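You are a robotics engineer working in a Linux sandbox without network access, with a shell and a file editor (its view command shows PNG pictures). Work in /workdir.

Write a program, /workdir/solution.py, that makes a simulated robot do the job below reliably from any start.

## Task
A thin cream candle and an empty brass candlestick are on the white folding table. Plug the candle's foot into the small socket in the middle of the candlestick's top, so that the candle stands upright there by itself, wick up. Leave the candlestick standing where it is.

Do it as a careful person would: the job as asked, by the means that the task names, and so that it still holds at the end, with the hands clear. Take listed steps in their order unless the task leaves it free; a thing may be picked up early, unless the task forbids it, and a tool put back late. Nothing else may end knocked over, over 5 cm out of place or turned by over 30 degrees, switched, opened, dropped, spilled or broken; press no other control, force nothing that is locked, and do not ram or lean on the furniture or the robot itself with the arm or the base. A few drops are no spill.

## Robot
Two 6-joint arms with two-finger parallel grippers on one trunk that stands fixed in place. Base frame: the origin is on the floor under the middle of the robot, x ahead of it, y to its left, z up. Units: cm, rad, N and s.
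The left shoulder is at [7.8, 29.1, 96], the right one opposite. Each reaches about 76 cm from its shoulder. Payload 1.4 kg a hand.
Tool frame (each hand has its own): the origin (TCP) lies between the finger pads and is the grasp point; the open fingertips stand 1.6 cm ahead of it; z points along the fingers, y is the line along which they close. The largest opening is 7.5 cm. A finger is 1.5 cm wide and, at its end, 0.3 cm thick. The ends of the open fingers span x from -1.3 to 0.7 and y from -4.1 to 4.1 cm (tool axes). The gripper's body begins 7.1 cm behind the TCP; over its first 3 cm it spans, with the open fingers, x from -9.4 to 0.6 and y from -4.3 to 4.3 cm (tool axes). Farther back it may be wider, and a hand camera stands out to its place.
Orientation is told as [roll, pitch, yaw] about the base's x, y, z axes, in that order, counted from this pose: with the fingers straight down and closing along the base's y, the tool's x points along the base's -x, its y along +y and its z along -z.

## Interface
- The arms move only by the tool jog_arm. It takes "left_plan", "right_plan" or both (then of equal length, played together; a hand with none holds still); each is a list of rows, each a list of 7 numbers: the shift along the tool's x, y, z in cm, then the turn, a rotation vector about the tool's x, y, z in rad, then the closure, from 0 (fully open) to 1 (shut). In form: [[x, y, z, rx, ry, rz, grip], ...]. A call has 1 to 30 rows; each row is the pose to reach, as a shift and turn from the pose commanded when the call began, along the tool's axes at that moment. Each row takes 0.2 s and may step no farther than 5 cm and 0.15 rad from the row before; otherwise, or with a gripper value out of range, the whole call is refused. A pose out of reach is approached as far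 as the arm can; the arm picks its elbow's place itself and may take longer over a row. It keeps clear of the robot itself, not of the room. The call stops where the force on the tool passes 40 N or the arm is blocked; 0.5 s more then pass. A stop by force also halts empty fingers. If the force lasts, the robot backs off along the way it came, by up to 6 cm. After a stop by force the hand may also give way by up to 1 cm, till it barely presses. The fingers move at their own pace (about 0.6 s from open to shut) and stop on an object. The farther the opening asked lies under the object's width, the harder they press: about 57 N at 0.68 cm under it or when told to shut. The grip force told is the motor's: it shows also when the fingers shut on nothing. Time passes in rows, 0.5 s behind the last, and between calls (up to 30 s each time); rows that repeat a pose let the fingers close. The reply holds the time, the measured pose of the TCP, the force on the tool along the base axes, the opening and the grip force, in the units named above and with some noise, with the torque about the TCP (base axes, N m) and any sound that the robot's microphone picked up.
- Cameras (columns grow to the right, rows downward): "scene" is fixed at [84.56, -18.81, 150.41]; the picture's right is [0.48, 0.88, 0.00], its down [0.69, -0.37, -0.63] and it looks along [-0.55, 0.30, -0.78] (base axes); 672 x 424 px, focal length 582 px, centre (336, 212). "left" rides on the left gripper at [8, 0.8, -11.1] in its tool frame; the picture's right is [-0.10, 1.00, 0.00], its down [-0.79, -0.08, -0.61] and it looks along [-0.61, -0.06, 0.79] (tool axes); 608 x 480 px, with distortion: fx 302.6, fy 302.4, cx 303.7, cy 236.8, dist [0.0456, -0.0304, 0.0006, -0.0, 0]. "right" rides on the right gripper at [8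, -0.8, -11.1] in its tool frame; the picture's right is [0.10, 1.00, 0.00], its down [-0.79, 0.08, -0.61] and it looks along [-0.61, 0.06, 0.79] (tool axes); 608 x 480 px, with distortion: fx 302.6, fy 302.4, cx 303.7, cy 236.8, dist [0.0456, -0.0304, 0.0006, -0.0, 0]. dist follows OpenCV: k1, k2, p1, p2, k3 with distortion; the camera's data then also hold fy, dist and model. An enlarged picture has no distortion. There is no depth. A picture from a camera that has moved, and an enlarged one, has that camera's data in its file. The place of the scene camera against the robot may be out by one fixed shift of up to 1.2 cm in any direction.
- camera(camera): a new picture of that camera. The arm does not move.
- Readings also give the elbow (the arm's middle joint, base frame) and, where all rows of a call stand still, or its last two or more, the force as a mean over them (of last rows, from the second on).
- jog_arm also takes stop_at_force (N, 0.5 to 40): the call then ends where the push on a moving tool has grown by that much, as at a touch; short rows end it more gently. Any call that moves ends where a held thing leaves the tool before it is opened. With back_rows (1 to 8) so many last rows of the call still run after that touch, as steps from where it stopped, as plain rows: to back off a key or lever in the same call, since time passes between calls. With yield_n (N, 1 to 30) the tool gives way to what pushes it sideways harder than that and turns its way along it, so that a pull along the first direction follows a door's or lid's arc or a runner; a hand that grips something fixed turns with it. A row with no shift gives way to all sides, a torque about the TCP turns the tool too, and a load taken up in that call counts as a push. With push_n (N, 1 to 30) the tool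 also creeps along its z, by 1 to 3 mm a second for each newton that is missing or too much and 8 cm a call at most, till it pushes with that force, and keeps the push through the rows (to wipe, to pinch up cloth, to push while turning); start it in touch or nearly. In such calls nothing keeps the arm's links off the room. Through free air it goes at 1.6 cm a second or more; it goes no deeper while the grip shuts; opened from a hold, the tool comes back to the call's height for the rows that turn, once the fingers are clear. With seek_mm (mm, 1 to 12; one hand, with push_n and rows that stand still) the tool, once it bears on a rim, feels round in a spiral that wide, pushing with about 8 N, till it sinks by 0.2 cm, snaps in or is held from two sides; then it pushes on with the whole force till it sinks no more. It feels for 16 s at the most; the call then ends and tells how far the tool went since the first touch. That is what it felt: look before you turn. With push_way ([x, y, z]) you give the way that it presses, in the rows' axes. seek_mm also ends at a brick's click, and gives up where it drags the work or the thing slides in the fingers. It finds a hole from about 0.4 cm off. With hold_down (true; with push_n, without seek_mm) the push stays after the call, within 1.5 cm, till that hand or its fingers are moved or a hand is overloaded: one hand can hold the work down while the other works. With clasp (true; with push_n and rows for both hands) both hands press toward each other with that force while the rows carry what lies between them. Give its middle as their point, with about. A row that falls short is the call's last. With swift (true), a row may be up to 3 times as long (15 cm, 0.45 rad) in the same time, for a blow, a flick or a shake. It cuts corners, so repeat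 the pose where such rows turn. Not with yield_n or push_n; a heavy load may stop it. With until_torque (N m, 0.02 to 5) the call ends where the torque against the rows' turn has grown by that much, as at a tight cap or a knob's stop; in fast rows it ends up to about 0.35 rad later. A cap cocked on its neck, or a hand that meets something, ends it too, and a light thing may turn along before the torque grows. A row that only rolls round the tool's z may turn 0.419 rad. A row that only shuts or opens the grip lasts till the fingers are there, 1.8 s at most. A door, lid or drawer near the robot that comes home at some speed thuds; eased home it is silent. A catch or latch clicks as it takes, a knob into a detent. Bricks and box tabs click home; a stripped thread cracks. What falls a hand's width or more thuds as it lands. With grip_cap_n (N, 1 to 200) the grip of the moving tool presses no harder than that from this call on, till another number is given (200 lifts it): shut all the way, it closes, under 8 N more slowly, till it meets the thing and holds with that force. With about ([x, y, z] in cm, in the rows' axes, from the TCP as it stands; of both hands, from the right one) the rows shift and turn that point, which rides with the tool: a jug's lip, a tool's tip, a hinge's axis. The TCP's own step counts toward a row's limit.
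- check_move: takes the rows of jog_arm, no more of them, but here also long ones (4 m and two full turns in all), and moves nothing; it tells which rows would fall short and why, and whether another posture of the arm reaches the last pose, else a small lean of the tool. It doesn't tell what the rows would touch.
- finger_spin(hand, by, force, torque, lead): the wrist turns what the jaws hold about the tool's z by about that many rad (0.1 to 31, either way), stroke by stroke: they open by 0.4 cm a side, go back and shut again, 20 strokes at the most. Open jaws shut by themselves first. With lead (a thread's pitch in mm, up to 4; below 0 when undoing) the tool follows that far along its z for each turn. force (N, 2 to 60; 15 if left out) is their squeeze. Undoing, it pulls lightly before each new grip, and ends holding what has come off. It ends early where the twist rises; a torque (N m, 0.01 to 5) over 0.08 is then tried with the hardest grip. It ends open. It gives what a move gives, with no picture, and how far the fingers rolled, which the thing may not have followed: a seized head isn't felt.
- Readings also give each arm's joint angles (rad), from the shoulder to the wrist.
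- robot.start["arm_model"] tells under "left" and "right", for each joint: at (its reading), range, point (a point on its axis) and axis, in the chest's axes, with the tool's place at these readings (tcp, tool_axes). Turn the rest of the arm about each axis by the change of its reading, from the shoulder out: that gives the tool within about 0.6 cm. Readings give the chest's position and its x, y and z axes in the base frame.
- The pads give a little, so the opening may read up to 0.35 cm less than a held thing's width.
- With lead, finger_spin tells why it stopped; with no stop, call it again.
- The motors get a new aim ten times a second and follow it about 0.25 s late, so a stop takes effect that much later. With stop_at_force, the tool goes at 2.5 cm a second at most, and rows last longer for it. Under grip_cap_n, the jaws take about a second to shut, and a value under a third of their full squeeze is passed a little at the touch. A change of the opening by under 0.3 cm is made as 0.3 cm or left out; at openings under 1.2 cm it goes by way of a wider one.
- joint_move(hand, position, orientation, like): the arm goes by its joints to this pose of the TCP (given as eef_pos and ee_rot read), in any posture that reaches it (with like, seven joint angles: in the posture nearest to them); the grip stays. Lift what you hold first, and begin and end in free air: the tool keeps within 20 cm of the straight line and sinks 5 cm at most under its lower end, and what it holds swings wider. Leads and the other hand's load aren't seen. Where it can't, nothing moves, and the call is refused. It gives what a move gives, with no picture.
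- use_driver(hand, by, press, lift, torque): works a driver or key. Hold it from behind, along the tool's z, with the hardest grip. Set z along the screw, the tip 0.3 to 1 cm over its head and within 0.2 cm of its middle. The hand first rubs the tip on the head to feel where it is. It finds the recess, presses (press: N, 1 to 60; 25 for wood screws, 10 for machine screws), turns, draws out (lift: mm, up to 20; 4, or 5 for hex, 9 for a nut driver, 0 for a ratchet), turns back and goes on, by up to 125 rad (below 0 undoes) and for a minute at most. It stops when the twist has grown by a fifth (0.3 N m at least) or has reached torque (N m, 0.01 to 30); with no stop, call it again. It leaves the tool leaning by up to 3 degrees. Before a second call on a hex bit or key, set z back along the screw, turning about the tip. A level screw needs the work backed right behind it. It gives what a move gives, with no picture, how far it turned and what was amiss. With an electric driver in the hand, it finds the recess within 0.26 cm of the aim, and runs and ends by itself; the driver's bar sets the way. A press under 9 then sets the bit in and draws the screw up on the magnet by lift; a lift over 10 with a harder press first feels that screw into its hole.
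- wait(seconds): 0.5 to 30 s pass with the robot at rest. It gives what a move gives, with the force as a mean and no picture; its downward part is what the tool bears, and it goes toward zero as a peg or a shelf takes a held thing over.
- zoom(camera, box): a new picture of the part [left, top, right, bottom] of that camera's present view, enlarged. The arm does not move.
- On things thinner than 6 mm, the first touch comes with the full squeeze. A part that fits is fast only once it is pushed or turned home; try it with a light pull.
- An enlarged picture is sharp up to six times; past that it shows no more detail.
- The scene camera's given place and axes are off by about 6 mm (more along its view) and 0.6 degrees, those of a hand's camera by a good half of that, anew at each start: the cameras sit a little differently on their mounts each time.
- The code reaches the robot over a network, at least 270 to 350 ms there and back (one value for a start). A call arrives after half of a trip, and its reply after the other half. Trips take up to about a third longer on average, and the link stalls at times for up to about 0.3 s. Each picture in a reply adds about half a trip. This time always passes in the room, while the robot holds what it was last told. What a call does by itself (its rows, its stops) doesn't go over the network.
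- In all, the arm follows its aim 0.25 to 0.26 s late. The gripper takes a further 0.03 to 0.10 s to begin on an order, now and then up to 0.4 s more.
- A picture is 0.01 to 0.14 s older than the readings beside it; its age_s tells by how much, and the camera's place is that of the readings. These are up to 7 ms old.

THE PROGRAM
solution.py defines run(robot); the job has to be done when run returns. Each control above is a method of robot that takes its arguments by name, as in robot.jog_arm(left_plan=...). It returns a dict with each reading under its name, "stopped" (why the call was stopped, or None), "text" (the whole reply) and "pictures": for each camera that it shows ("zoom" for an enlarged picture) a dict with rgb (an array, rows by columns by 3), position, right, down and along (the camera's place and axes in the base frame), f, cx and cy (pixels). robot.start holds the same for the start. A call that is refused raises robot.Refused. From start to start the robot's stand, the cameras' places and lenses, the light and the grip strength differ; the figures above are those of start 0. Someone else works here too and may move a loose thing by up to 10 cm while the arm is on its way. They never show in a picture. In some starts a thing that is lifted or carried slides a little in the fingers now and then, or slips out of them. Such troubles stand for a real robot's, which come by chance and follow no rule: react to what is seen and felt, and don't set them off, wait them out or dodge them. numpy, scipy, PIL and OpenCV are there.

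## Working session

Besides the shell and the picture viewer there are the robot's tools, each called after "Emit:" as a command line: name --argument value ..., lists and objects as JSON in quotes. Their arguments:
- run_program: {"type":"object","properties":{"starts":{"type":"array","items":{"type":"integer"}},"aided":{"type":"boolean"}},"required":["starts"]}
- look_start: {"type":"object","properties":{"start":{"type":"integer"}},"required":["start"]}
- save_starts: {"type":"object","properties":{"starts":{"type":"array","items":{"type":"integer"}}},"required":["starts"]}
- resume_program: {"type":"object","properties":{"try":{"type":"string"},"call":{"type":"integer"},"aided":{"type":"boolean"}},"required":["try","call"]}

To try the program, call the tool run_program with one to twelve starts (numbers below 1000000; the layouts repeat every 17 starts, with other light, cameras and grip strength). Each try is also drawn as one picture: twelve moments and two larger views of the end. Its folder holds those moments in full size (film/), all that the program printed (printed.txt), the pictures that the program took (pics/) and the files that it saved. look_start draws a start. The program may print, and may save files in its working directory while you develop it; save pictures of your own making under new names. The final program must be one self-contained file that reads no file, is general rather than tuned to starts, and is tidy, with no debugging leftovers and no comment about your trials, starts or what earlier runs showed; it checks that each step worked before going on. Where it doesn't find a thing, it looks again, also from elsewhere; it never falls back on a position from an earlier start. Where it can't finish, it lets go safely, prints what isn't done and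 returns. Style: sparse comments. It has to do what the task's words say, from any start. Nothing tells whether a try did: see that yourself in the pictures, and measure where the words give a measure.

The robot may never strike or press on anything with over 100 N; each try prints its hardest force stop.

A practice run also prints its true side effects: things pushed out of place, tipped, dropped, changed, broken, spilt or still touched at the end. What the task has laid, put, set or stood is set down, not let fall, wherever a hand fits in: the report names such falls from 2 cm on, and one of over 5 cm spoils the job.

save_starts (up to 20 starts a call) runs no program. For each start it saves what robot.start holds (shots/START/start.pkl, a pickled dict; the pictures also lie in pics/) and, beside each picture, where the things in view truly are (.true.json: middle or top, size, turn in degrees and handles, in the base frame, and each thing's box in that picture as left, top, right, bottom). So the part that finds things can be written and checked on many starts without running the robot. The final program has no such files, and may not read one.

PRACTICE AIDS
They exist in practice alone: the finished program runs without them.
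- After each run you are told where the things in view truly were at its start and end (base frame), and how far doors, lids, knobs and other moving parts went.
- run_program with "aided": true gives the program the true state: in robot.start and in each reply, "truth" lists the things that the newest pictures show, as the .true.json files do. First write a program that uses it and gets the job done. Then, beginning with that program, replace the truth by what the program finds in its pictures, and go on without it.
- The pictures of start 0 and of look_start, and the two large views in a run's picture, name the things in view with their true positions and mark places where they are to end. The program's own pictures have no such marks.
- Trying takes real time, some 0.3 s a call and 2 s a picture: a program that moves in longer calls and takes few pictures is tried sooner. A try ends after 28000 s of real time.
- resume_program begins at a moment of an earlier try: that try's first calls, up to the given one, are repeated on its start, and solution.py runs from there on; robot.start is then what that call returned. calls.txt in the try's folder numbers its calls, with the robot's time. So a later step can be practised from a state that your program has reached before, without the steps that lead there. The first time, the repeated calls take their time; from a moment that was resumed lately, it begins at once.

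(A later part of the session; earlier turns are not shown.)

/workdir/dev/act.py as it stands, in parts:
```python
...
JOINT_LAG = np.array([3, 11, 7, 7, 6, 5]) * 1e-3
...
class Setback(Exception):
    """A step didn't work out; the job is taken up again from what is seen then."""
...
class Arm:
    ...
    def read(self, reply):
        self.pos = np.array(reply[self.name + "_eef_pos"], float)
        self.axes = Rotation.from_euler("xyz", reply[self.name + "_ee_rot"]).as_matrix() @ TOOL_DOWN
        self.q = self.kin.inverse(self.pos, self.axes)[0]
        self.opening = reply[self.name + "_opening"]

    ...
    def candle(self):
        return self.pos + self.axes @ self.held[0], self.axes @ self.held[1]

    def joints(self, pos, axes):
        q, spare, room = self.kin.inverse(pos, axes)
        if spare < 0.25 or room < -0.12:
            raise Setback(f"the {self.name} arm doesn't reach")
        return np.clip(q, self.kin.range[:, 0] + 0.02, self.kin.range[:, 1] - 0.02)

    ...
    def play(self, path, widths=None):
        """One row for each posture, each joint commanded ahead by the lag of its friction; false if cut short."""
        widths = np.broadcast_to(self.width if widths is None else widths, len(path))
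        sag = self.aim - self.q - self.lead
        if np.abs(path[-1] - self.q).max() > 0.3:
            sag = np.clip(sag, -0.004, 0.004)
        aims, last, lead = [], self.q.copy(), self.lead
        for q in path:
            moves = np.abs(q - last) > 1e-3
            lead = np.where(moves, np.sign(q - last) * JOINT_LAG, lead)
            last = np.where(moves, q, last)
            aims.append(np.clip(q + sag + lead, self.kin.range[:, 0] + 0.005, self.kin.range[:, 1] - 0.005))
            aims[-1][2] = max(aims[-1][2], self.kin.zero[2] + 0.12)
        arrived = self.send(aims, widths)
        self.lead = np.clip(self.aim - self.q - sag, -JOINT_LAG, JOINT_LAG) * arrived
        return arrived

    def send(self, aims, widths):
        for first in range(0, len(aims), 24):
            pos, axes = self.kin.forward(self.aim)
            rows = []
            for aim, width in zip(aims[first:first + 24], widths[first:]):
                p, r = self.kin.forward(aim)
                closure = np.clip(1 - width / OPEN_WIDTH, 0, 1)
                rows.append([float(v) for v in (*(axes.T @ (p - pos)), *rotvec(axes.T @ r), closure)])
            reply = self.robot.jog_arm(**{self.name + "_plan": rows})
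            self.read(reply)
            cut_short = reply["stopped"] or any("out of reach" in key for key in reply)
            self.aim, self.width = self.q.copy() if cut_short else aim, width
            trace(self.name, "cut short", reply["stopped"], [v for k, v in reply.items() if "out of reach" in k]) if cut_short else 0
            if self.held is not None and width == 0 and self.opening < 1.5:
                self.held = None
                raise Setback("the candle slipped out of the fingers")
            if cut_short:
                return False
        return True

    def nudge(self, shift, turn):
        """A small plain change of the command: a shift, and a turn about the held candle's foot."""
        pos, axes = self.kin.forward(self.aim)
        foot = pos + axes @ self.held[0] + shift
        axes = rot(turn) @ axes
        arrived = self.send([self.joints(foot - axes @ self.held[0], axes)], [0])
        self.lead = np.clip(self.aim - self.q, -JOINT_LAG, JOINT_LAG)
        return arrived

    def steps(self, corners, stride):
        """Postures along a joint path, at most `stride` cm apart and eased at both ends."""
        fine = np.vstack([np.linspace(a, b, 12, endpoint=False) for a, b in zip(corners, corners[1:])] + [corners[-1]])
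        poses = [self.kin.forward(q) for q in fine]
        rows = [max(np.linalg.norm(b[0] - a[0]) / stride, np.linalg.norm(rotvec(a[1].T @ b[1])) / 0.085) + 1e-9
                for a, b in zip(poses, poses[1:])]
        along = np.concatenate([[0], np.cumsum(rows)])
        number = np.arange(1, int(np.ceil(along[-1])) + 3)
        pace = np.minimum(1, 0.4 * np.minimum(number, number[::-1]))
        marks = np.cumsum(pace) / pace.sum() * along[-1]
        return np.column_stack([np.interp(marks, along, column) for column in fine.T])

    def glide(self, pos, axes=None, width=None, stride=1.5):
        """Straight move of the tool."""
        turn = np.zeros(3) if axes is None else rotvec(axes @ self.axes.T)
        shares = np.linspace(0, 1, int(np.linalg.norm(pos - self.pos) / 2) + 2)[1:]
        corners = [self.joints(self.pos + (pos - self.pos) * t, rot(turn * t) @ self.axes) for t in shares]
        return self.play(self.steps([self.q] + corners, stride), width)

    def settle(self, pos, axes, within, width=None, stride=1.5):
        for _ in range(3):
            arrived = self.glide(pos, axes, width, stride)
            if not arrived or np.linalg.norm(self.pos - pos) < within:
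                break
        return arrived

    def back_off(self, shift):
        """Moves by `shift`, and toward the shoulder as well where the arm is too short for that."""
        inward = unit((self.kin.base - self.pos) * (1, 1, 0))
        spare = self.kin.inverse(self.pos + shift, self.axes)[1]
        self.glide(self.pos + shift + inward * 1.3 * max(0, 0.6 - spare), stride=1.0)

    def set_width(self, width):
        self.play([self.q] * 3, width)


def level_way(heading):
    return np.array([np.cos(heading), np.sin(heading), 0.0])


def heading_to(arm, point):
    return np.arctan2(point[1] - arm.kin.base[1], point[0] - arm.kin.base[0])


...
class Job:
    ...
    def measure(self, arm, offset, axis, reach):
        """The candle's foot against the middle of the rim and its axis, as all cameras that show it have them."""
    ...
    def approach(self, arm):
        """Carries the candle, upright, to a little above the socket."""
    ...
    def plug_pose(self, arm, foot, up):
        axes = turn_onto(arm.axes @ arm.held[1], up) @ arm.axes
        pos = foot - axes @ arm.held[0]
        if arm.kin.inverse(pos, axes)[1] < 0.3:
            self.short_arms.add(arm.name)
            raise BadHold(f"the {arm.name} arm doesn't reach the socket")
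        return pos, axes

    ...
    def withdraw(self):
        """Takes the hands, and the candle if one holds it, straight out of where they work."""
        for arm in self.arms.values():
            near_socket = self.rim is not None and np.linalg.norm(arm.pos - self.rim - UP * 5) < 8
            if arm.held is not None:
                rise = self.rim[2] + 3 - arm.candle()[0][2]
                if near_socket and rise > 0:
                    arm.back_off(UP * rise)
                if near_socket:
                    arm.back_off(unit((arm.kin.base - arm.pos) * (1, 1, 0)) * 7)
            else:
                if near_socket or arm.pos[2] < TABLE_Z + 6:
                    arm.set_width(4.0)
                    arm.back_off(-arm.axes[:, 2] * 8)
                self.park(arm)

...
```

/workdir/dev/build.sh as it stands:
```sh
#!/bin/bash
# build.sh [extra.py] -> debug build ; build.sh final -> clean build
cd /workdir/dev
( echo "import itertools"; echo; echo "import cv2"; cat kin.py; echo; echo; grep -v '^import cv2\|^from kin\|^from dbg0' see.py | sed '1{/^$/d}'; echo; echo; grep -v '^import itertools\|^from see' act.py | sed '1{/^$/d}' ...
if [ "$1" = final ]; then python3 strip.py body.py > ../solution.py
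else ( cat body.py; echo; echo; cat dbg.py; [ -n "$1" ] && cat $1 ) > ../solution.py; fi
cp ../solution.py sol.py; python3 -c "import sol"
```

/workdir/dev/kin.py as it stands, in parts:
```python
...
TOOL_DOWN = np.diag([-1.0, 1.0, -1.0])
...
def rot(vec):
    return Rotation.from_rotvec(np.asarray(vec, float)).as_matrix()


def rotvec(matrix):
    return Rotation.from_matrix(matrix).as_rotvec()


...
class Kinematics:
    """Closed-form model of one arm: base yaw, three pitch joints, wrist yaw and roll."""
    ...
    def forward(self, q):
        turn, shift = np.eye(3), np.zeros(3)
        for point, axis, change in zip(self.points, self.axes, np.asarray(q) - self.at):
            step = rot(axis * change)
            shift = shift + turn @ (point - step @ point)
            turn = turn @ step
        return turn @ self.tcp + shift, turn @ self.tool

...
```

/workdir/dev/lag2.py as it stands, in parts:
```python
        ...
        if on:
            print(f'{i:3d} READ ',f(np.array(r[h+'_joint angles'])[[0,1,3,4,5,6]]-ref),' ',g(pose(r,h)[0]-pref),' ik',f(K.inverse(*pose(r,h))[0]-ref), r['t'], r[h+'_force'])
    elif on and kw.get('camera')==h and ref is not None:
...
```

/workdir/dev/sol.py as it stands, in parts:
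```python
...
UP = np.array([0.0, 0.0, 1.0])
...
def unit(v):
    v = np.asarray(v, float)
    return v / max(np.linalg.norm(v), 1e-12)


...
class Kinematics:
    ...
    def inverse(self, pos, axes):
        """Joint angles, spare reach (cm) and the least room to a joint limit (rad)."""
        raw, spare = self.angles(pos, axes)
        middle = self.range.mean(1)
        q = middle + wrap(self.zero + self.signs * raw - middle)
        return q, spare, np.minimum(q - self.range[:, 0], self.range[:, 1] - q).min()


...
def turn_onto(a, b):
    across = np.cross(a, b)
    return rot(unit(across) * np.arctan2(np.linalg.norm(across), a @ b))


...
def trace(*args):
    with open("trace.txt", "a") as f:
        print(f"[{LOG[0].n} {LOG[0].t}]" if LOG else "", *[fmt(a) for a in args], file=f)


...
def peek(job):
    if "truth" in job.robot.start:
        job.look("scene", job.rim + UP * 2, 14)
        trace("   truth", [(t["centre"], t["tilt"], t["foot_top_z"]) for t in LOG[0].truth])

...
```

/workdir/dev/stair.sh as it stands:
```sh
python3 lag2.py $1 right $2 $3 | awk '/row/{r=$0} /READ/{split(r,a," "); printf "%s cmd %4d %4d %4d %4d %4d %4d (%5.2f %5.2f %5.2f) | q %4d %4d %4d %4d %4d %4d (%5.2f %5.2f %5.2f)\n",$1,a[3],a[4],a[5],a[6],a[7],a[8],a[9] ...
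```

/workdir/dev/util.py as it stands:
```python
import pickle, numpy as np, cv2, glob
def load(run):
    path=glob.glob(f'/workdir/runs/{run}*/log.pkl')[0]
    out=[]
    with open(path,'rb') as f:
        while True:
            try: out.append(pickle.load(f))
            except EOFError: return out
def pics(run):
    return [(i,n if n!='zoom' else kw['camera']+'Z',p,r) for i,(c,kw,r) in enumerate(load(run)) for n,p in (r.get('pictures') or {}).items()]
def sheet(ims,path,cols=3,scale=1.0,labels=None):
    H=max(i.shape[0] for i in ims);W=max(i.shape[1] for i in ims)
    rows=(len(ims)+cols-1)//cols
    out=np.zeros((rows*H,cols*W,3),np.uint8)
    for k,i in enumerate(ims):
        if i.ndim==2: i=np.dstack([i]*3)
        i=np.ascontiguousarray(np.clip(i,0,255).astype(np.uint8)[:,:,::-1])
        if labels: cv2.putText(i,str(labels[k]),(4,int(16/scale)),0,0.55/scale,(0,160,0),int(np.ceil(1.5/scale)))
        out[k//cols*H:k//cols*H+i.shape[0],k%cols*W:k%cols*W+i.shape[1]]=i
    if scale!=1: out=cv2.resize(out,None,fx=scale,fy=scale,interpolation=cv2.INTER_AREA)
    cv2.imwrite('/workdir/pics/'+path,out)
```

View /workdir/pics/a.png

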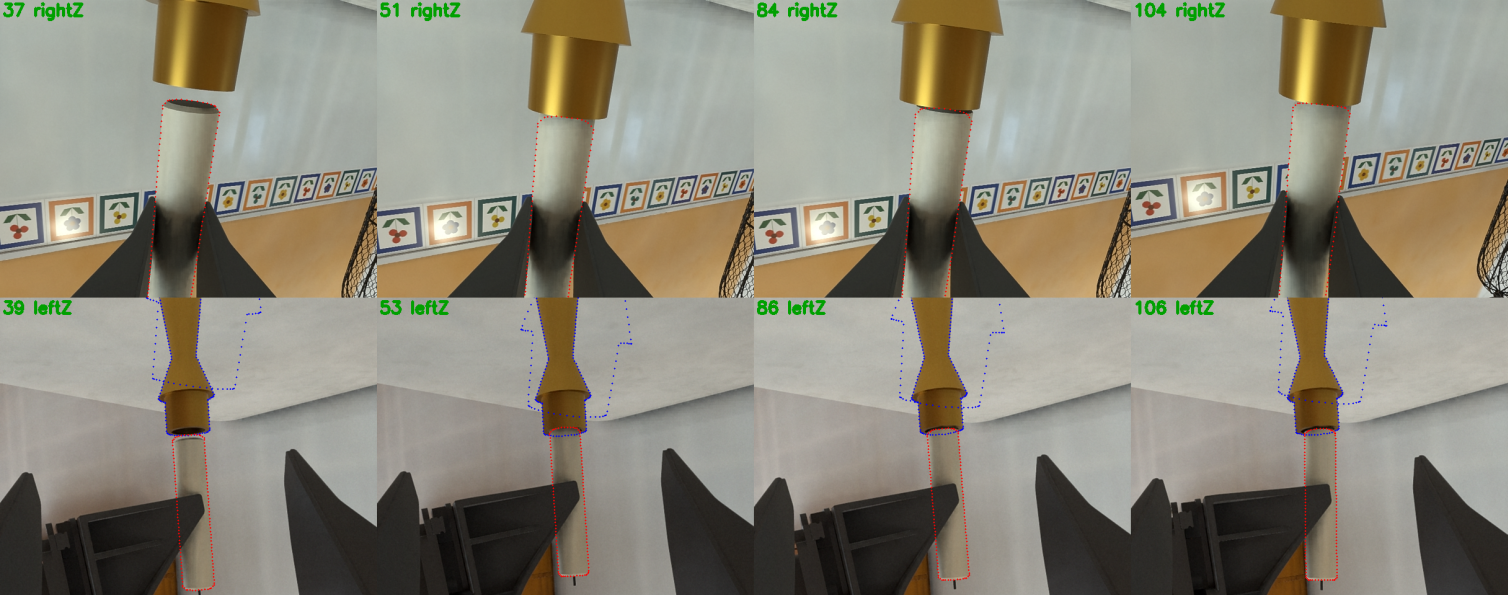

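```bash
cd /workdir/dev; sed -i "s/f(np.array(r\[h+'_joint angles'\])\[\[0,1,3,4,5,6\]\]-ref)/f(K.inverse(*pose(r,h))[0]-ref)/" lag2.py; bash stair.sh 010_start2 31 50; echo; bash stair.sh 010_start2 76 87; grep -v "fit \|sighting\|travel" ../runs/010_start3/trace.txt | sed -n '9,75p' | cut -c1-110
```

```text
31 cmd   -9   22   23  -61   -9   61 ( 0.35 -0.06 -1.34) | q   -6   14   12  -40   -5   55 ( 0.24  0.01 -0.69)
35 cmd  -10   25   29  -69  -11   60 ( 0.40 -0.13 -1.61) | q   -7   16   19  -53   -8   55 ( 0.31 -0.03 -0.81)
36 cmd  -10   20   48  -83  -10   60 ( 0.33 -0.16 -1.87) | q   -7   18   36  -67   -8   55 ( 0.26 -0.05 -1.47)
40 cmd  -10   22   50  -87  -11   60 ( 0.34 -0.17 -1.98) | q   -7   18   37  -68   -5   55 ( 0.26 -0.05 -1.52)
41 cmd  -10   19   56  -90  -10   60 ( 0.30 -0.17 -2.01) | q   -8   18   46  -76   -8   55 ( 0.26 -0.09 -1.72)
42 cmd   -9   18   59  -92   -9   60 ( 0.26 -0.14 -2.03) | q   -7   18   52  -80   -6   55 ( 0.21 -0.08 -1.97)
43 cmd   -9   20   55  -90   -9   60 ( 0.28 -0.11 -2.04) | q   -6   18   53  -80   -4   55 ( 0.21 -0.08 -1.99)
44 cmd   -8   22   51  -89   -9   60 ( 0.29 -0.08 -2.05) | q   -5   20   50  -78   -6   55 ( 0.16  0.02 -2.06)
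45 cmd  -10   20   62 -103  -10   63 ( 0.33 -0.15 -2.08) | q   -7   18   54  -82   -7   54 ( 0.20 -0.07 -2.02)
46 cmd  -10   22   65 -108  -10   63 ( 0.34 -0.16 -2.24) | q   -7   19   53  -82   -8   54 ( 0.21 -0.08 -2.03)
47 cmd  -10   24   69 -113  -10   63 ( 0.34 -0.16 -2.40) | q   -7   18   56  -90   -4   59 ( 0.26 -0.09 -1.93)
48 cmd  -10   25   72 -118  -10   63 ( 0.34 -0.16 -2.57) | q   -8   18   69 -101   -6   60 ( 0.22 -0.11 -2.23)
49 cmd  -10   27   75 -123  -10   63 ( 0.34 -0.16 -2.73) | q   -8   18   69 -102   -6   60 ( 0.22 -0.11 -2.26)
50 cmd  -10   29   78 -127  -10   63 ( 0.35 -0.17 -2.89) | q   -8   22   63 -100   -6   60 ( 0.26 -0.09 -2.28)

76 cmd    1   20   23  -54  -16   54 (-0.08  0.59 -1.33) | q   -2   15    4  -30  -16   51 ( 0.00  0.43 -0.54)
80 cmd   -2   17   39  -67  -18   54 (-0.05  0.44 -1.59) | q   -3   14   16  -43  -18   51 ( 0.04  0.34 -0.79)
81 cmd   -3   13   58  -82  -19   53 (-0.09  0.36 -1.85) | q   -5   17   41  -60  -19   51 ( 0.01  0.19 -1.82)
82 cmd   -1   11   72 -101  -17   52 (-0.11  0.41 -1.88) | q   -1   16   60  -87  -17   51 (-0.11  0.44 -2.01)
83 cmd   -4    8   66  -93  -20   52 (-0.02  0.25 -1.62) | q   -4   15   60  -86  -17   51 ( 0.00  0.24 -1.96)
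87 cmd   -7   11   59  -89  -22   51 ( 0.08  0.16 -1.58) | q   -5   17   52  -79  -17   51 ( 0.05  0.19 -1.94)
[24 40.9] held ([ 3.98 -0.1   1.76] [-0.99  0.   -0.15]) depth 1.18 1.87
[26 40.9] measure [-1.06  0.7   3.44] [-1.73 -1.04] (0.45 0.14)
[26 40.9] RIM [67.8  12.65 90.26]
[28 44.8] held ([ 3.98 -0.1   1.78] [-0.99  0.   -0.15]) depth 1.16 1.87
[30 44.8] measure [-0.32  0.09  1.54] [-0.62  1.01] (1.01 0.04)
[30 44.8] RIM [67.96 12.45 90.28]
[31 47.9]    servo [0.02 0.   1.15] [ 1.    0.62 -0.06]
[32 48.9]    servo [-0.   -0.02  1.09] [ 0.82  0.19 -0.05]
[33 49.9]    servo [-0.02  0.01  0.83] [ 0.89  0.09 -0.05]
[34 51.0]    servo [-0.03  0.03  0.84] [ 0.52  0.11 -0.03]
[35 52.0]    servo [ 0.   -0.03  0.52] [ 0.49  0.16 -0.03]
[36 52.0] held ([ 3.98 -0.1   1.78] [-0.99  0.   -0.16]) depth 1.15 1.87
[38 52.0] measure [ 0.06 -0.05  0.49] [-0.11  0.66] (0.75 0.03)
[38 52.0] RIM [67.95 12.48 90.31]
[39 55.0]    servo [ 0.03 -0.07  0.38] [ 0.66  0.11 -0.03]
[40 56.0]    servo [0.05 0.04 0.5 ] [ 0.75 -0.03 -0.04]
[41 57.0]    servo [0.04 0.05 0.38] [-0.01  0.22 -0.  ]
[42 58.0]    servo [0.01 0.03 0.33] [-0.01  0.22 -0.  ]
[43 59.0]    peck [0.02 0.03 0.08]
[44 60.0]    peck [ 0.05  0.05 -0.01]
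[45 61.0]    peck [0.05 0.07 0.01]
[46 62.0]    peck [0.06 0.08 0.  ]
[47 63.2]    peck [0.16 0.11 0.06]
[48 64.2]    peck [ 0.19  0.12 -0.02]
[49 65.2]    peck [ 0.19  0.14 -0.03]
[50 66.2]    peck [ 0.21  0.13 -0.03]
[50 66.2] RESULT [0 0 0] False
[51 66.2] held ([ 3.55 -0.1   1.71] [-0.99 -0.   -0.17]) depth 1.12 1.87
[53 66.2] measure [0.36 0.11 0.12] [-1.98 -1.05] (1.16 0.08)
[53 66.2] RIM [67.84 12.53 90.57]
[55 70.8]    servo [-0.14 -0.06  0.32] [ 0.31 -0.69 -0.  ]
[56 71.8]    servo [-0.15 -0.05  0.41] [ 0.46 -0.93 -0.01]
[57 72.9]    servo [-0.1  -0.    0.53] [ 0.42 -0.82 -0.01]
[58 73.8]    servo [-0.07  0.04  0.25] [ 0.23 -0.61 -0.  ]
[59 74.9]    servo [-0.04  0.03  0.27] [ 0.27 -0.72 -0.  ]
[60 75.9]    servo [-0.04  0.03  0.25] [ 0.16 -0.45 -0.  ]
[61 76.9]    servo [-0.01  0.02  0.24] [ 0.14 -0.46  0.  ]
[62 76.9] held ([ 3.43 -0.1   1.7 ] [-0.98 -0.   -0.18]) depth 1.09 1.87
[64 76.9] measure [ 0.05 -0.04  0.29] [0.56 0.4 ] (5.44 0.06)
[64 76.9] RIM [68.05 12.53 90.38]
[65 79.9]    servo [-0.11 -0.    0.29] [ 0.4  -0.56 -0.01]
[66 80.9]    servo [-0.08 -0.    0.27] [ 0.34 -0.55 -0.01]
[67 81.9]    servo [-0.04  0.02  0.31] [ 0.34 -0.55 -0.01]
[68 82.9]    servo [0.01 0.04 0.33] [ 0.4  -0.65 -0.01]
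[69 84.0]    servo [0.02 0.02 0.35] [ 0.09 -0.23 -0.  ]
[70 85.0]    peck [0.02 0.   0.29]
[71 86.0]    peck [-0.02 -0.05 -0.03]
[72 87.0]    peck [-0.   -0.05 -0.08]
[73 88.0]    peck [-0.01 -0.04 -0.08]
[74 89.0]    peck [ 0.01 -0.04 -0.1 ]
[75 90.0]    peck [ 0.02 -0.02 -0.17]
[76 91.0]    peck [ 0.04 -0.01 -0.18]
[76 91.0] RESULT [0.1 0.  0. ] False
[77 91.0] held ([ 2.74 -0.1   1.55] [-0.99  0.   -0.15]) depth 1.14 1.87
[79 91.0] measure [-0.83  1.02 -1.3 ] [ 2.2  -3.43] (0.00 1.58)
[79 91.0] RIM [69.06 11.46 92.1 ]
[81 96.0]    servo [-0.03  0.05  0.05] [ 0.29 -1.11 -0.01]
[82 97.0]    servo [-0.05  0.03  0.03] [ 0.21 -0.9  -0.  ]
[83 98.0]    servo [ 0.02 -0.04 -0.01] [ 0.05 -0.46  0.  ]
[84 99.1]    servo [-0.07  0.08  0.09] [ 0.05 -0.46  0.  ]
[85 100.1]    servo [ 0.04 -0.06  0.06] [ 0.05 -0.46  0.  ]
[86 101.1]    servo [ 0.01 -0.02  0.08] [ 0.05 -0.46  0.  ]
[87 101.1] held ([ 2.25 -0.1   1.47] [-0.99 -0.   -0.16]) depth 1.11 1.87
[89 101.1] measure [ 0.08 -0.07 -0.08] [-0.58 -1.07] (1.13 0.08)
[89 101.1] RIM [67.93 12.58 91.  ]
[90 104.2]    servo [ 0.01  0.05 -0.03] [-1.07  0.58  0.04]
[91 105.2]    servo [ 0.16 -0.14  0.18] [-0.81  0.23  0.03]
```

```bash
cd /workdir/dev; python3 - <<'EOF'
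s=open('act.py').read()
s=s.replace("""        sag = self.aim - self.q - self.lead
        if np.abs(path[-1] - self.q).max() > 0.3:
            sag = np.clip(sag, -0.004, 0.004)
""","""        most = 0.004 if np.abs(path[-1] - self.q).max() > 0.3 else 0.016
        sag = np.clip(self.aim - self.q - self.lead, -most, most)
""")
s=s.replace("""    def set_width(self, width):""","""    def lift_foot(self, height):
        \"\"\"Lifts the held candle straight up until the readings show its foot at this height.\"\"\"
        place, axes = self.pos[:2], self.axes
        for _ in range(6):
            missing = height - self.candle()[0][2]
            if missing < 0:
                return
            pos = np.array([*place, self.pos[2] + missing + 0.5])
            inward = unit((self.kin.base - pos) * (1, 1, 0))
            self.glide(pos + inward * max(0, 0.3 - self.kin.inverse(pos, axes)[1]), axes, stride=0.5)
            trace("lift", missing, self.pos - pos)
        raise Setback("the candle doesn't come up")

    def set_width(self, width):""")
s=s.replace("""                rise = self.rim[2] + 3 - arm.candle()[0][2]
                if near_socket and rise > 0:
                    arm.back_off(UP * rise)
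                if near_socket:
""","""                if near_socket:
                    arm.lift_foot(self.rim[2] + 2.5)
""")
open('act.py','w').write(s)
EOF
cat > x3.py <<'EOF'

def servo(arm, rim, up, height, tries=14):
    for _ in range(tries):
        foot, axis = arm.candle()
        error = rim + UP * height - foot
        aside = np.linalg.norm(error[:2])
        if aside < 0.06 and error[2] > -0.2 or error[2] > 0.4:
            return
        drop = np.clip(0.3 * error[2], -0.2, 0)
        turn = np.cross(axis, up)
        arm.nudge(np.array([*(0.6 * error[:2]), drop]), 0.5 * turn * (np.linalg.norm(turn) > 0.015))
        trace("   servo", arm.candle()[0] - rim)


def plug(self, arm):
    self.approach(arm)
    rim, up, reach = self.rim, UP, 3.0
    def update(rim, up, reach):
        foot, read_axis = arm.candle()
        offset, axis, misfit, doubt = self.measure(arm, foot - rim, turn_onto(up, UP) @ read_axis, reach)
        foot, read_axis = arm.candle()
        trace("RIM", foot - offset)
        return foot - offset, turn_onto(axis, UP) @ read_axis
    rim, up = update(rim, up, 3.0)
    for bias in ((0, 0), (0.2, 0), (-0.2, 0), (0, 0.2), (0, -0.2), (0.25, 0.25)):
        bias = np.array([*bias, 0])
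        arm.settle(*self.plug_pose(arm, rim + UP * 1.6, up), 0.3, stride=0.6)
        rim, up = update(rim, up, 1.0)
        servo(arm, rim + bias, up, 0.7)
        reply = self.robot.jog_arm(**{arm.name + "_plan": [[0, 0, 0, 0, 0, 0, 1]] * 3}, push_n=6, seek_mm=4,
                                   push_way=[float(v) for v in arm.axes.T @ -up])
        arm.read(reply)
        trace("RESULT", bias, arm.candle()[0] - rim, np.degrees(arm.candle()[1] - up), reply["stopped"], [(k, v) for k, v in reply.items() if not k.startswith(("left", "right_e", "right_j", "chest", "text", "truth", "pictures", "right_t"))])
        peek(self)
        hold = self.robot.jog_arm(**{arm.name + "_plan": [[0, 0, 0, 0, 0, 0, 1]]})
        arm.read(hold)
        trace("  after", arm.candle()[0] - rim)
        arm.aim, arm.lead = arm.q.copy(), np.zeros(6)
        arm.lift_foot(rim[2] + 1.0)
        peek(self)
    raise SystemExit
Job.plug = plug
EOF
./build.sh x3.py
```

```text
(no output)
```

Emit:
run_program --starts '[3,2]' --aided true

```text
start 3: the program ran to its end; ended at 735 s after 388 calls; force stops 0; side effects: candle is still touched; picture: runs/011_start3/film.png
truly, at the start (base frame, cm): wax candle middle [60.0, -0.8, 77.0], turned 0.0 degrees; brass candlestick middle [67.0, 13.0, 83.3], turned 0.0 degrees
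truly, at the end (base frame, cm): wax candle middle [61.1, 10.0, 93.6], turned 88.0 degrees; brass candlestick middle [67.5, 13.0, 83.3], turned 1.0 degrees
Trying again: the candle doesn't come up
While clearing up: the candle doesn't come up
While clearing up: the candle doesn't come up
While clearing up: the right arm doesn't reach
Trying again: row 1 steps farther than a row can; nothing moved
While clearing up: the candle doesn't come up
While clearing up: the candle doesn't come up
While clearing up: the right arm doesn't reach
Trying again: row 1 steps farther than a row can; nothing moved
While clearing up: the candle doesn't come up
While clearing up: the candle doesn't come up
Trying again: the candle doesn't come up
While clearing up: the candle doesn't come up
While clearing up: the candle doesn't come up
While clearing up: the candle doesn't come up
Trying again: row 1 steps farther than a row can; nothing moved
Trying again: row 1 steps farther than a row can; nothing moved
Trying again: can't see the candle in the fingers
While clearing up: the candle doesn't come up
While clearing up: the right arm doesn't reach
While clearing up: the right arm doesn't reach
Trying again: row 1 steps farther than a row can; nothing moved
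While clearing up: the candle doesn't come up
While clearing up: the candle doesn't come up
Trying again: the candle doesn't come up
While clearing up: the candle doesn't come up
While clearing up: the candle doesn't come up
While clearing up: the candle doesn't come up
Trying again: row 1 steps farther than a row can; nothing moved
Trying again: row 1 steps farther than a row can; nothing moved
Trying again: row 1 steps farther than a row can; nothing moved
While clearing up: row 1 steps farther than a row can; nothing moved
While clearing up: row 1 steps farther than a row can; nothing moved
While clearing up: row 1 steps farther than a row can; nothing moved
Not done, the candle isn't plugged into the candlestick: row 1 steps farther than a row can; nothing moved

start 2: the program ran to its end; ended at 412 s after 180 calls; force stops 0; side effects: candle is still touched; picture: runs/011_start2/film.png
truly, at the start (base frame, cm): wax candle middle [65.0, -5.8, 77.0], turned 0.0 degrees; brass candlestick middle [72.0, 8.0, 83.3], turned 0.0 degrees
truly, at the end (base frame, cm): wax candle middle [66.4, 4.7, 92.3], turned 87.0 degrees; brass candlestick middle [72.5, 8.6, 83.3], turned 0.0 degrees
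the right arm doesn't reach
While clearing up: the right arm doesn't reach
While clearing up: the right arm doesn't reach
Trying again: can't see the candle in the fingers
While clearing up: the right arm doesn't reach
While clearing up: the right arm doesn't reach
While clearing up: the right arm doesn't reach
Trying again: row 1 steps farther than a row can; nothing moved
Trying again: this hold doesn't serve for the socket
While clearing up: row 1 steps farther than a row can; nothing moved
While clearing up: row 1 steps farther than a row can; nothing moved
While clearing up: row 1 steps farther than a row can; nothing moved
Trying again: this hold doesn't serve for the socket
While clearing up: row 1 steps farther than a row can; nothing moved
While clearing up: row 1 steps farther than a row can; nothing moved
While clearing up: row 1 steps farther than a row can; nothing moved
Trying again: this hold doesn't serve for the socket
While clearing up: row 1 steps farther than a row can; nothing moved
While clearing up: row 1 steps farther than a row can; nothing moved
While clearing up: row 1 steps farther than a row can; nothing moved
Trying again: this hold doesn't serve for the socket
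While clearing up: row 1 steps farther than a row can; nothing moved
While clearing up: row 1 steps farther than a row can; nothing moved
While clearing up: row 1 steps farther than a row can; nothing moved
Trying again: this hold doesn't serve for the socket
While clearing up: row 1 steps farther than a row can; nothing moved
While clearing up: row 1 steps farther than a row can; nothing moved
While clearing up: row 1 steps farther than a row can; nothing moved
Trying again: this hold doesn't serve for the socket
While clearing up: row 1 steps farther than a row can; nothing moved
While clearing up: row 1 steps farther than a row can; nothing moved
While clearing up: row 1 steps farther than a row can; nothing moved
Trying again: this hold doesn't serve for the socket
While clearing up: row 1 steps farther than a row can; nothing moved
While clearing up: row 1 steps farther than a row can; nothing moved
While clearing up: row 1 steps farther than a row can; nothing moved
While clearing up: row 1 steps farther than a row can; nothing moved
While clearing up: row 1 steps farther than a row can; nothing moved
While clearing up: row 1 steps farther than a row can; nothing moved
Not done, the candle isn't plugged into the candlestick: this hold doesn't serve for the socket
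```

```bash
cd /workdir/runs; for s in 3 2; do grep -v "fit \|sighting\|travel\|held\|servo" 011_start$s/trace.txt | sed -n '8,42p' | cut -c1-420; echo; done; cd ../dev; python3 - <<'EOF'
from util import *
L=load('011_start3')
for i,(n,kw,r) in enumerate(L):
    if 'seek_mm' in kw: print(i,r['text'][:900]); break
EOF
```

```text
[31 47.0] measure [-1.38  0.87  3.69] [-1.86 -1.69] (0.47 0.15)
[31 47.0] RIM [67.91 12.38 90.22]
[35 51.2] measure [0.04 0.04 1.49] [-0.84  0.48] (0.97 0.04)
[35 51.2] RIM [67.88 12.38 90.24]
[42 83.0] RESULT [0 0 0] [1.56 1.13 0.49] [-10.11  -6.26  -0.56] stopped in row 3 (right hand): the arm was blocked; the commanded pose is now the measured one ((stopped stopped in row 3 (right hand): the arm was blocked; the commanded pose is now the measured one) (t 83.00) (right_force (2.10 2.00 -0.10)) (right_mean force (0.29 0.61 4.89)) (right_opening 1.82) (right_gripper_force 46.80) (right joints allow a turn 
[43 83.0]    truth (((67.80 13.40 95.80) 11 (90.80 100.70)) ((67.10 13.00 83.30) 0 (76.00 90.70)))
[44 84.5]   after [1.52 1.1  0.34]
[45 86.3] lift 0.66 [-0.05 -0.06 -1.26]
[46 88.1] lift 0.81 [-0.07  0.03 -0.29]
[47 88.1]    truth (((67.70 13.40 96.50) 10 (91.60 101.40)) ((67.10 13.00 83.30) 0 (76.00 90.70)))
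[53 93.8] measure [-0.12 -0.13  1.21] [1.05 0.62] (0.85 0.04)
[53 93.8] RIM [67.96 12.42 90.31]
[68 134.0] RESULT [0.2 0.  0. ] [ 1.62  0.92 -0.2 ] [-8.63 -5.94 -0.38] None ((stopped None) (t 134.00) (right_force (-0.30 -0.10 4.30)) (right_mean force (-0.11 0.15 4.86)) (right_opening 1.82) (right_gripper_force 46.40) (right joints allow a turn about the tool's z of (1.92 -1.92)) (the right tool went since the first touch (0.09 0.03 -0.03)) (stops so far 1))
[69 134.0]    truth (((68.00 13.30 95.60) 10 (90.60 100.50)) ((67.20 13.00 83.40) 0 (76.00 90.70)))
[70 135.5]   after [ 1.62  0.92 -0.2 ]
[71 137.5] lift 1.20 [ 0.06  0.07 -1.56]
[72 139.5] lift 1.13 [ 0.03  0.04 -1.6 ]
[73 141.5] lift 1.10 [-0.18  0.1  -1.61]
[74 143.6] lift 1.10 [-0.06  0.   -1.6 ]
[75 145.6] lift 1.12 [-0.11  0.01 -1.65]
[76 147.6] lift 1.14 [-0.14 -0.04 -1.61]
[76 147.6] SETBACK the candle doesn't come up
[77 150.2] lift 3.00 [ 0.09 -0.02 -3.33]
[78 152.8] lift 2.97 [ 0.09 -0.09 -3.45]
[79 155.4] lift 2.96 [-0.07  0.01 -3.5 ]
[80 158.0] lift 3.00 [-0.05 -0.01 -3.46]
[81 160.6] lift 2.96 [-0.09 -0.01 -3.45]
[82 163.3] lift 2.95 [-0.04 -0.04 -3.45]
[83 165.9] lift 2.96 [-0.05 -0.14 -3.27]
[84 168.5] lift 2.92 [ 0.12  0.07 -3.45]
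[85 171.1] lift 2.92 [ 0.22 -0.12 -3.43]
[86 173.7] lift 2.93 [ 0.07  0.11 -3.44]
[87 176.3] lift 2.94 [ 0.08  0.26 -3.41]
[88 178.9] lift 2.91 [ 0.28 -0.08 -3.42]
[89 181.5] right cut short None (row 9 (row 9: the arm is stretched; short by 0.4 cm and 0.0 rad))

[27 43.9] RIM [71.92  8.69 90.96]
[33 51.4] measure [ 0.04 -0.04  1.04] [0.18 0.81] (0.58 0.04)
[33 51.4] RIM [72.05  8.56 91.14]
[37 69.7] RESULT [0 0 0] [ 1.24  1.05 -0.21] [-6.72 -3.18 -0.5 ] None ((stopped None) (t 69.70) (right_force (-3.90 -2.80 4.70)) (right_mean force (-2.53 -1.85 3.40)) (right_opening 1.85) (right_gripper_force 55.90) (right joints allow a turn about the tool's z of (1.92 -2.09)))
[38 69.7]    truth (((72.90 8.40 95.50) 8 (90.60 100.40)) ((72.00 8.00 83.30) 0 (76.00 90.70)))
[39 71.3]   after [ 1.24  1.05 -0.21]
[40 73.3] lift 1.21 [ 0.03 -0.02 -1.56]
[41 75.4] lift 1.13 [ 0.05 -0.01 -1.6 ]
[42 77.5] lift 1.08 [ 0.01  0.07 -1.59]
[43 79.5] lift 1.08 [ 0.09 -0.06 -1.57]
[44 81.6] lift 1.06 [ 0.04 -0.06 -1.58]
[45 83.6] lift 1.09 [-0.05  0.   -1.52]
[45 83.6] SETBACK the candle doesn't come up
[46 86.1] lift 2.10 [-0.25  0.   -2.6 ]
[47 88.5] lift 2.25 [ 0.01  0.03 -2.67]
[48 91.0] lift 2.11 [-0.06  0.22 -2.65]
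[49 93.4] lift 2.15 [ 0.04 -0.03 -2.65]
[50 95.9] lift 2.15 [-0.11  0.09 -2.65]
[51 98.4] lift 2.17 [ 0.    0.03 -2.66]
[52 100.8] lift 2.14 [ 0.    0.04 -2.73]
[53 103.2] lift 2.32 [ 0.12  0.1  -2.69]
[54 105.7] lift 2.18 [ 0.12  0.11 -2.65]
[55 108.3] lift 2.15 [ 0.12  0.   -2.73]
[56 110.8] lift 2.23 [ 0.01  0.17 -2.66]
[57 113.2] lift 2.16 [ 0.11 -0.11 -2.74]
[58 115.7] lift 2.25 [-0.44 -0.27 -2.62]
[64 121.7] right cut short None (row 2 (row 2: the arm is stretched; short by 2.5 cm and 0.017 rad))
[64 121.7] SETBACK the right arm was stopped on its way
[79 137.9] measure [-0.95 -1.53  0.11] [2.55 5.98] (0.46 0.04)
[79 137.9] RIM [72.4   9.12 91.01]
[85 146.0] measure [-0.25 -0.4   1.38] [1.24 1.31] (0.50 0.04)
[85 146.0] RIM [72.31  9.4  91.03]
[87 162.1] RESULT [0 0 0] [ 1.29  0.87 -0.19] [-7.05 -3.75 -0.57] None ((stopped None) (t 162.10) (right_force (-5.00 -4.10 5.60)) (right_mean force (-2.26 -1.87 4.35)) (right_opening 1.85) (right_gripper_force 55.70) (right joints allow a turn about the tool's z of (1.92 -2.09)))
[88 162.1]    truth (((73.20 9.00 95.50) 8 (90.60 100.40)) ((72.50 8.60 83.40) 0 (76.00 90.80)))
[89 163.8]   after [ 1.29  0.88 -0.19]

42 t: 83.0
left_eef_pos: [53.88, 23.27, 95.86]
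left_ee_rot: [-0.012, -0.902, -0.679]
left_force: [-0.6, -0.2, -0.6]
left_mean force: [-0.64, -0.29, 0.94]
left_torque: [0.03, -0.03, -0.04]
left_opening: 7.5
left_gripper_force: 0.0
left_joint angles: [0.002, 0.321, 0.0, 1.735, 0.311, 1.047, -0.464]
left_elbow: [16.29, 30.01, 121.01]
right_eef_pos: [67.51, 12.25, 94.57]
right_ee_rot: [-0.501, -1.567, 1.132]
right_force: [2.1, 2.0, -0.1]
right_mean force: [0.29, 0.61, 4.89]
right_torque: [0.1, -0.08, -0.03]
right_opening: 1.82
right_gripper_force: 46.8
right_joint angles: [0.593, 1.178, 0.0, 0.915, -0.518, 1.532, -0.002]
right_elbow: [27.9, -15.19, 106.11]
right joints allow a turn about the tool's z of: [1.92, -1.92]
the right tool went since the first touch: [0.09, 0.05, 0.3]
chest position: [0.01, 0.0, 96.01]
chest axes: [[1.0, 0.0, 0.0], [0.0, 1.0, 0.0], [0.0, 0.0, 1.0]]
stops so far: 1
sto
```

```bash
cd /workdir/dev; cat > tau.py <<'EOF'
from util import *
from kin import *
import sys
def pose(r,h):
    return np.array(r[h+'_eef_pos']), Rotation.from_euler('xyz',r[h+'_ee_rot']).as_matrix()@TOOL_DOWN
L=load(sys.argv[1]); h='right'; st=L[0][2]
K=Kinematics(st['arm_model'][h],np.array(st['chest position']))
p,R=pose(st,h)
f=lambda v:' '.join(f'{x*1000:4.0f}' for x in v)
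g=lambda v:' '.join(f'{x:5.2f}' for x in v)
X=[];T=[]
for i,(n,kw,r) in enumerate(L):
    if n=='jog_arm' and h+'_plan' in kw:
        row=np.array(kw[h+'_plan'][-1]); p,R=p+R@row[:3],R@rot(row[3:6])
        if int(sys.argv[2])<=i<=int(sys.argv[3]):
            qc=K.inverse(p,R)[0]; q=K.inverse(*pose(r,h))[0]
            p0,R0=K.forward(q); J=[]
            for j in range(6):
                d=np.zeros(6); d[j]=1e-5; p1,R1=K.forward(q+d); J.append(np.r_[(p1-p0)/1e-5/100,rotvec(R1@R0.T)/1e-5])
            tau=np.array(J)@np.r_[r[h+'_force'],r[h+'_torque']]
            X.append(qc-q);T.append(tau)
            if len(sys.argv)>4: print(i,'cmd-q',f(qc-q),'| tau',g(tau))
X=np.array(X);T=np.array(T)
for j in range(6):
    a=np.polyfit(X[:,j],T[:,j],1); print(j,'k',a.round(2),'corr',np.corrcoef(X[:,j],T[:,j])[0,1].round(2),'sd tau',T[:,j].std().round(2),'sd lag',(X[:,j].std()*1000).round(1))
EOF
python3 tau.py 010_start3 31 76 v; python3 - <<'EOF'
from util import *
L=load('011_start3')
for i,(n,kw,r) in enumerate(L):
    if any('out of reach' in k for k in r): print(i,[l for l in r['text'].split('\n') if 'reach' in l or 'command' in l]); break
EOF
```

```text
31 cmd-q   -0    7   -4   -2    1    1 | tau -0.02 -0.03 -0.41 -0.35  0.06 -0.03
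32 cmd-q   -2    4   13  -22   -1    8 | tau -0.12 -0.84 -0.22  0.05  0.01 -0.03
33 cmd-q   -2    6    9  -19   -1   10 | tau -0.09  0.00  0.14  0.15  0.05 -0.00
34 cmd-q   -3    8   10  -22   -1   10 | tau -0.08 -1.00 -1.55 -1.05  0.06 -0.02
35 cmd-q   -3    6   11  -24   -3    9 | tau  0.70  0.29  1.17  0.98 -0.19 -0.00
39 cmd-q   -1    1   20  -30   -2    9 | tau -0.10 -0.39  0.40  0.48  0.04 -0.04
40 cmd-q   -1    4   13  -18   -1    6 | tau  0.52 -0.23 -0.21 -0.09 -0.13 -0.02
41 cmd-q   -1   -1   19  -19    2    6 | tau  0.29 -0.66 -0.56 -0.28 -0.04 -0.01
42 cmd-q   -1   -4   25  -24    2    6 | tau -0.07 -0.29 -0.34 -0.18  0.07 -0.06
43 cmd-q   -1   -2   12   -8    1    6 | tau  0.08 -0.65 -1.10 -0.72  0.06 -0.08
44 cmd-q   -2   -3   12   -3   -1    6 | tau -0.02 -0.18  0.33  0.32 -0.00 -0.05
45 cmd-q   -1    0    9   -1    1    6 | tau  0.52 -0.86 -0.98 -0.54 -0.06 -0.03
46 cmd-q   -1    0   15   -6    1    6 | tau -0.12 -0.94 -1.08 -0.60  0.08 -0.03
47 cmd-q   -1    2    8   10    2    6 | tau  0.53  0.47 -0.80 -0.70 -0.03  0.01
48 cmd-q   -1   -5   19   12    1    6 | tau  0.93 -0.90 -0.25 -0.06 -0.20  0.03
49 cmd-q   -2   -3   19   12    0    6 | tau -0.54 -1.17 -0.71 -0.30  0.16 -0.03
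50 cmd-q   -1   -1   19   12    1    5 | tau  0.58 -0.53  0.14  0.15 -0.13 -0.02
54 cmd-q   -1    9  -14   22    1    3 | tau -0.04  0.06  0.92  0.74  0.01 -0.03
55 cmd-q   -1    4    1    1    1    2 | tau  0.74  0.53  2.18  1.83 -0.21  0.02
56 cmd-q   -2    7    2  -10    1    1 | tau -0.23 -0.59  0.25  0.40  0.04  0.00
57 cmd-q   -2    9    3  -16    1   -1 | tau  0.26 -0.78 -0.04  0.20 -0.07  0.02
58 cmd-q   -3    7   -2  -11    2   -1 | tau  0.96  0.24  1.08  0.91 -0.20  0.06
59 cmd-q   -4    6    1  -15   -0   -2 | tau -0.20 -0.87 -0.65 -0.30  0.06  0.01
60 cmd-q   -4    7   -1  -13    2   -2 | tau  0.07 -1.20 -0.61 -0.18 -0.04  0.02
61 cmd-q   -5    6   -1  -13   -1   -3 | tau  0.00 -0.21  0.46  0.50 -0.03 -0.00
65 cmd-q   -4    7    1  -20    4   -2 | tau  0.82 -0.58 -0.41 -0.17 -0.19  0.08
66 cmd-q   -4   12  -10  -13    3   -2 | tau  0.15  0.17  0.66  0.55 -0.02  0.01
67 cmd-q   -5   10   -4  -20    3   -2 | tau  0.72 -0.44  0.48  0.55 -0.17  0.05
68 cmd-q   -6   10   -6  -15   -2   -4 | tau -0.42 -0.51 -0.29 -0.09  0.11 -0.06
69 cmd-q   -6    8   -2  -18   -2   -4 | tau  0.52 -0.73 -1.02 -0.65 -0.09  0.02
70 cmd-q   -6    8    2  -21   -2   -4 | tau -0.10 -1.45 -0.89 -0.34  0.03  0.00
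71 cmd-q   -6   11  -11  -11   -2   -4 | tau  0.64 -0.88 -0.71 -0.35 -0.12  0.02
72 cmd-q   -6   10   -3  -19   -2   -4 | tau  0.94 -0.47  0.16  0.30 -0.18  0.10
73 cmd-q   -6   13   -8  -15   -0   -4 | tau  0.21 -0.35 -0.30 -0.12 -0.05  0.01
74 cmd-q   -5   15   -7  -15    2   -4 | tau  0.55 -1.65 -1.21 -0.57 -0.07 -0.00
75 cmd-q   -5   14   -2  -19    2   -4 | tau -0.21 -1.20 -0.30  0.10  0.05  0.01
76 cmd-q   -6   16   -4  -16   -0   -4 | tau -0.35 -0.95 -1.29 -0.77  0.13 -0.01
0 k [-4.94  0.2 ] corr -0.02 sd tau 0.41 sd lag 1.9
1 k [-12.6   -0.46] corr -0.13 sd tau 0.52 sd lag 5.4
2 k [-9.76 -0.16] corr -0.13 sd tau 0.77 sd lag 10.1
3 k [3.32 0.03] corr 0.07 sd tau 0.57 sd lag 11.8
4 k [-6.77 -0.03] corr -0.11 sd tau 0.1 sd lag 1.7
5 k [-3.91  0.  ] corr -0.51 sd tau 0.04 sd lag 4.8
89 ['right hand out of reach, approached as far as the arm can: row 9 (row 9: the arm is stretched; short by 0.4 cm and 0.0 rad)']
```

```bash
cd /workdir/dev; python3 - <<'EOF'
s=open('act.py').read()
s=s.replace("""        most = 0.004 if np.abs(path[-1] - self.q).max() > 0.3 else 0.016
        sag = np.clip(self.aim - self.q - self.lead, -most, most)
""","""        sag = self.aim - self.q - self.lead
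        if np.abs(path[-1] - self.q).max() > 0.3:
            sag = np.clip(sag, -0.004, 0.004)
""")
s=s.replace("""    def send(self, aims, widths):
        for first""","""    def send(self, aims, widths):
        extra = int(np.abs(aims[0] - self.aim).sum() / 0.2) + int(np.abs(aims[0] - self.aim)[:2].max() / 0.04)
        aims = [*np.linspace(self.aim, aims[0], extra + 2)[1:-1], *aims]
        widths = [self.width] * extra + list(widths)
        for first""")
old=s[s.index("    def nudge(self"):s.index("    def steps(self")]
new='''    def nudge(self, shift, turn=(0, 0, 0), rows=1):
        """A small plain change of the command: a shift, and a turn about the held candle's foot."""
        pos, axes = self.kin.forward(self.aim)
        foot = pos + axes @ self.held[0] + shift
        axes = rot(turn) @ axes
        goal = self.joints(foot - axes @ self.held[0], axes)
        arrived = self.send(np.linspace(self.aim, goal, rows + 1)[1:], [0] * rows)
        self.lead = np.clip(self.aim - self.q, -JOINT_LAG, JOINT_LAG)
        return arrived

    def relax(self):
        """Takes back what the command lies beyond a thing that the tool presses on."""
        self.lead = np.clip(self.aim - self.q, -JOINT_LAG, JOINT_LAG)
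        self.send([self.q + self.lead], [self.width])

'''
s=s.replace(old,new)
s=s.replace("""        place, axes = self.pos[:2], self.axes
        for _ in range(6):""","""        self.relax()
        place, axes = self.pos[:2], self.axes
        for _ in range(6):""")
open('act.py','w').write(s)
EOF
cat > x4.py <<'EOF'

def servo(arm, rim, up, tries=22):
    for _ in range(tries):
        foot, axis = arm.candle()
        error = rim - foot
        aside, gap = np.linalg.norm(error[:2]), -error[2]
        if aside < 0.045 and gap < 0.5 or gap < 0.05:
            return
        drop = np.clip(0.3 * (gap - 0.35), -0.1, 0.2)
        turn = np.cross(axis, up)
        arm.nudge(np.array([*(0.6 * error[:2]), -drop]), 0.5 * turn * (np.linalg.norm(turn) > 0.015 and gap > 0.7))


def plug(self, arm):
    self.approach(arm)
    rim, up, reach = self.rim, UP, 3.0
    def update(rim, up, reach):
        foot, read_axis = arm.candle()
        offset, axis, misfit, doubt = self.measure(arm, foot - rim, turn_onto(up, UP) @ read_axis, reach)
        foot, read_axis = arm.candle()
        trace("RIM", foot - offset)
        return foot - offset, turn_onto(axis, UP) @ read_axis
    rim, up = update(rim, up, 3.0)
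    out = level_way(heading_to(arm, rim)); side = np.cross(UP, out); B = np.array([out, side, UP])
    for b in ((0, 0), (0.08, 0), (-0.08, 0), (0, 0.08), (0, -0.08), (0, 0), (0.16, 0), (-0.16, 0), (0, 0.16), (0, -0.16), (0, 0)):
        bias = b[0] * out + b[1] * side
        arm.settle(*self.plug_pose(arm, rim + UP * 1.4, up), 0.5, stride=0.6)
        if arm.candle()[0][2] - rim[2] > 0.6:
            rim, up = update(rim, up, 1.0)
        n = self.robot.n
        servo(arm, rim + bias, up)
        log = [B @ (arm.candle()[0] - rim)]
        n = self.robot.n - n
        for step in (max(log[0][2], 0) + 0.3, 0.5, 0.5):
            arm.nudge(-UP * step, rows=3)
            log.append(B @ (arm.candle()[0] - rim))
            if log[-1][2] < -0.4:
                break
        trace("RESULT", b, "IN " if log[-1][2] < -0.4 else "out", n, *log)
        arm.lift_foot(rim[2] + 0.8)
    peek(self)
    raise SystemExit
Job.plug = plug
EOF
./build.sh x4.py
```

```text
(no output)
```

Emit:
run_program --starts '[3,2,1]' --aided true

```text
start 3: the program ran to its end; ended at 360 s after 313 calls; force stops 0; side effects: candle is still touched; picture: runs/012_start3/film.png
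truly, at the start (base frame, cm): wax candle middle [60.0, -0.8, 77.0], turned 0.0 degrees; brass candlestick middle [67.0, 13.0, 83.3], turned 0.0 degrees
truly, at the end (base frame, cm): wax candle middle [67.0, 13.1, 96.6], turned 98.0 degrees; brass candlestick middle [67.0, 13.0, 83.3], turned 0.0 degrees

start 2: the program ran to its end; ended at 334 s after 271 calls; force stops 0; side effects: candle is still touched; picture: runs/012_start2/film.png
truly, at the start (base frame, cm): wax candle middle [65.0, -5.8, 77.0], turned 0.0 degrees; brass candlestick middle [72.0, 8.0, 83.3], turned 0.0 degrees
truly, at the end (base frame, cm): wax candle middle [71.8, 8.2, 97.1], turned 88.0 degrees; brass candlestick middle [71.9, 8.0, 83.3], turned 0.0 degrees

start 1: the program ran to its end; ended at 425 s after 358 calls; force stops 0; side effects: candle is still touched; picture: runs/012_start1/film.png
truly, at the start (base frame, cm): wax candle middle [60.0, -5.8, 77.0], turned 0.0 degrees; brass candlestick middle [67.0, 8.0, 83.3], turned 0.0 degrees
truly, at the end (base frame, cm): wax candle middle [66.8, 8.1, 96.9], turned 89.0 degrees; brass candlestick middle [67.0, 8.0, 83.3], turned 0.0 degrees
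```

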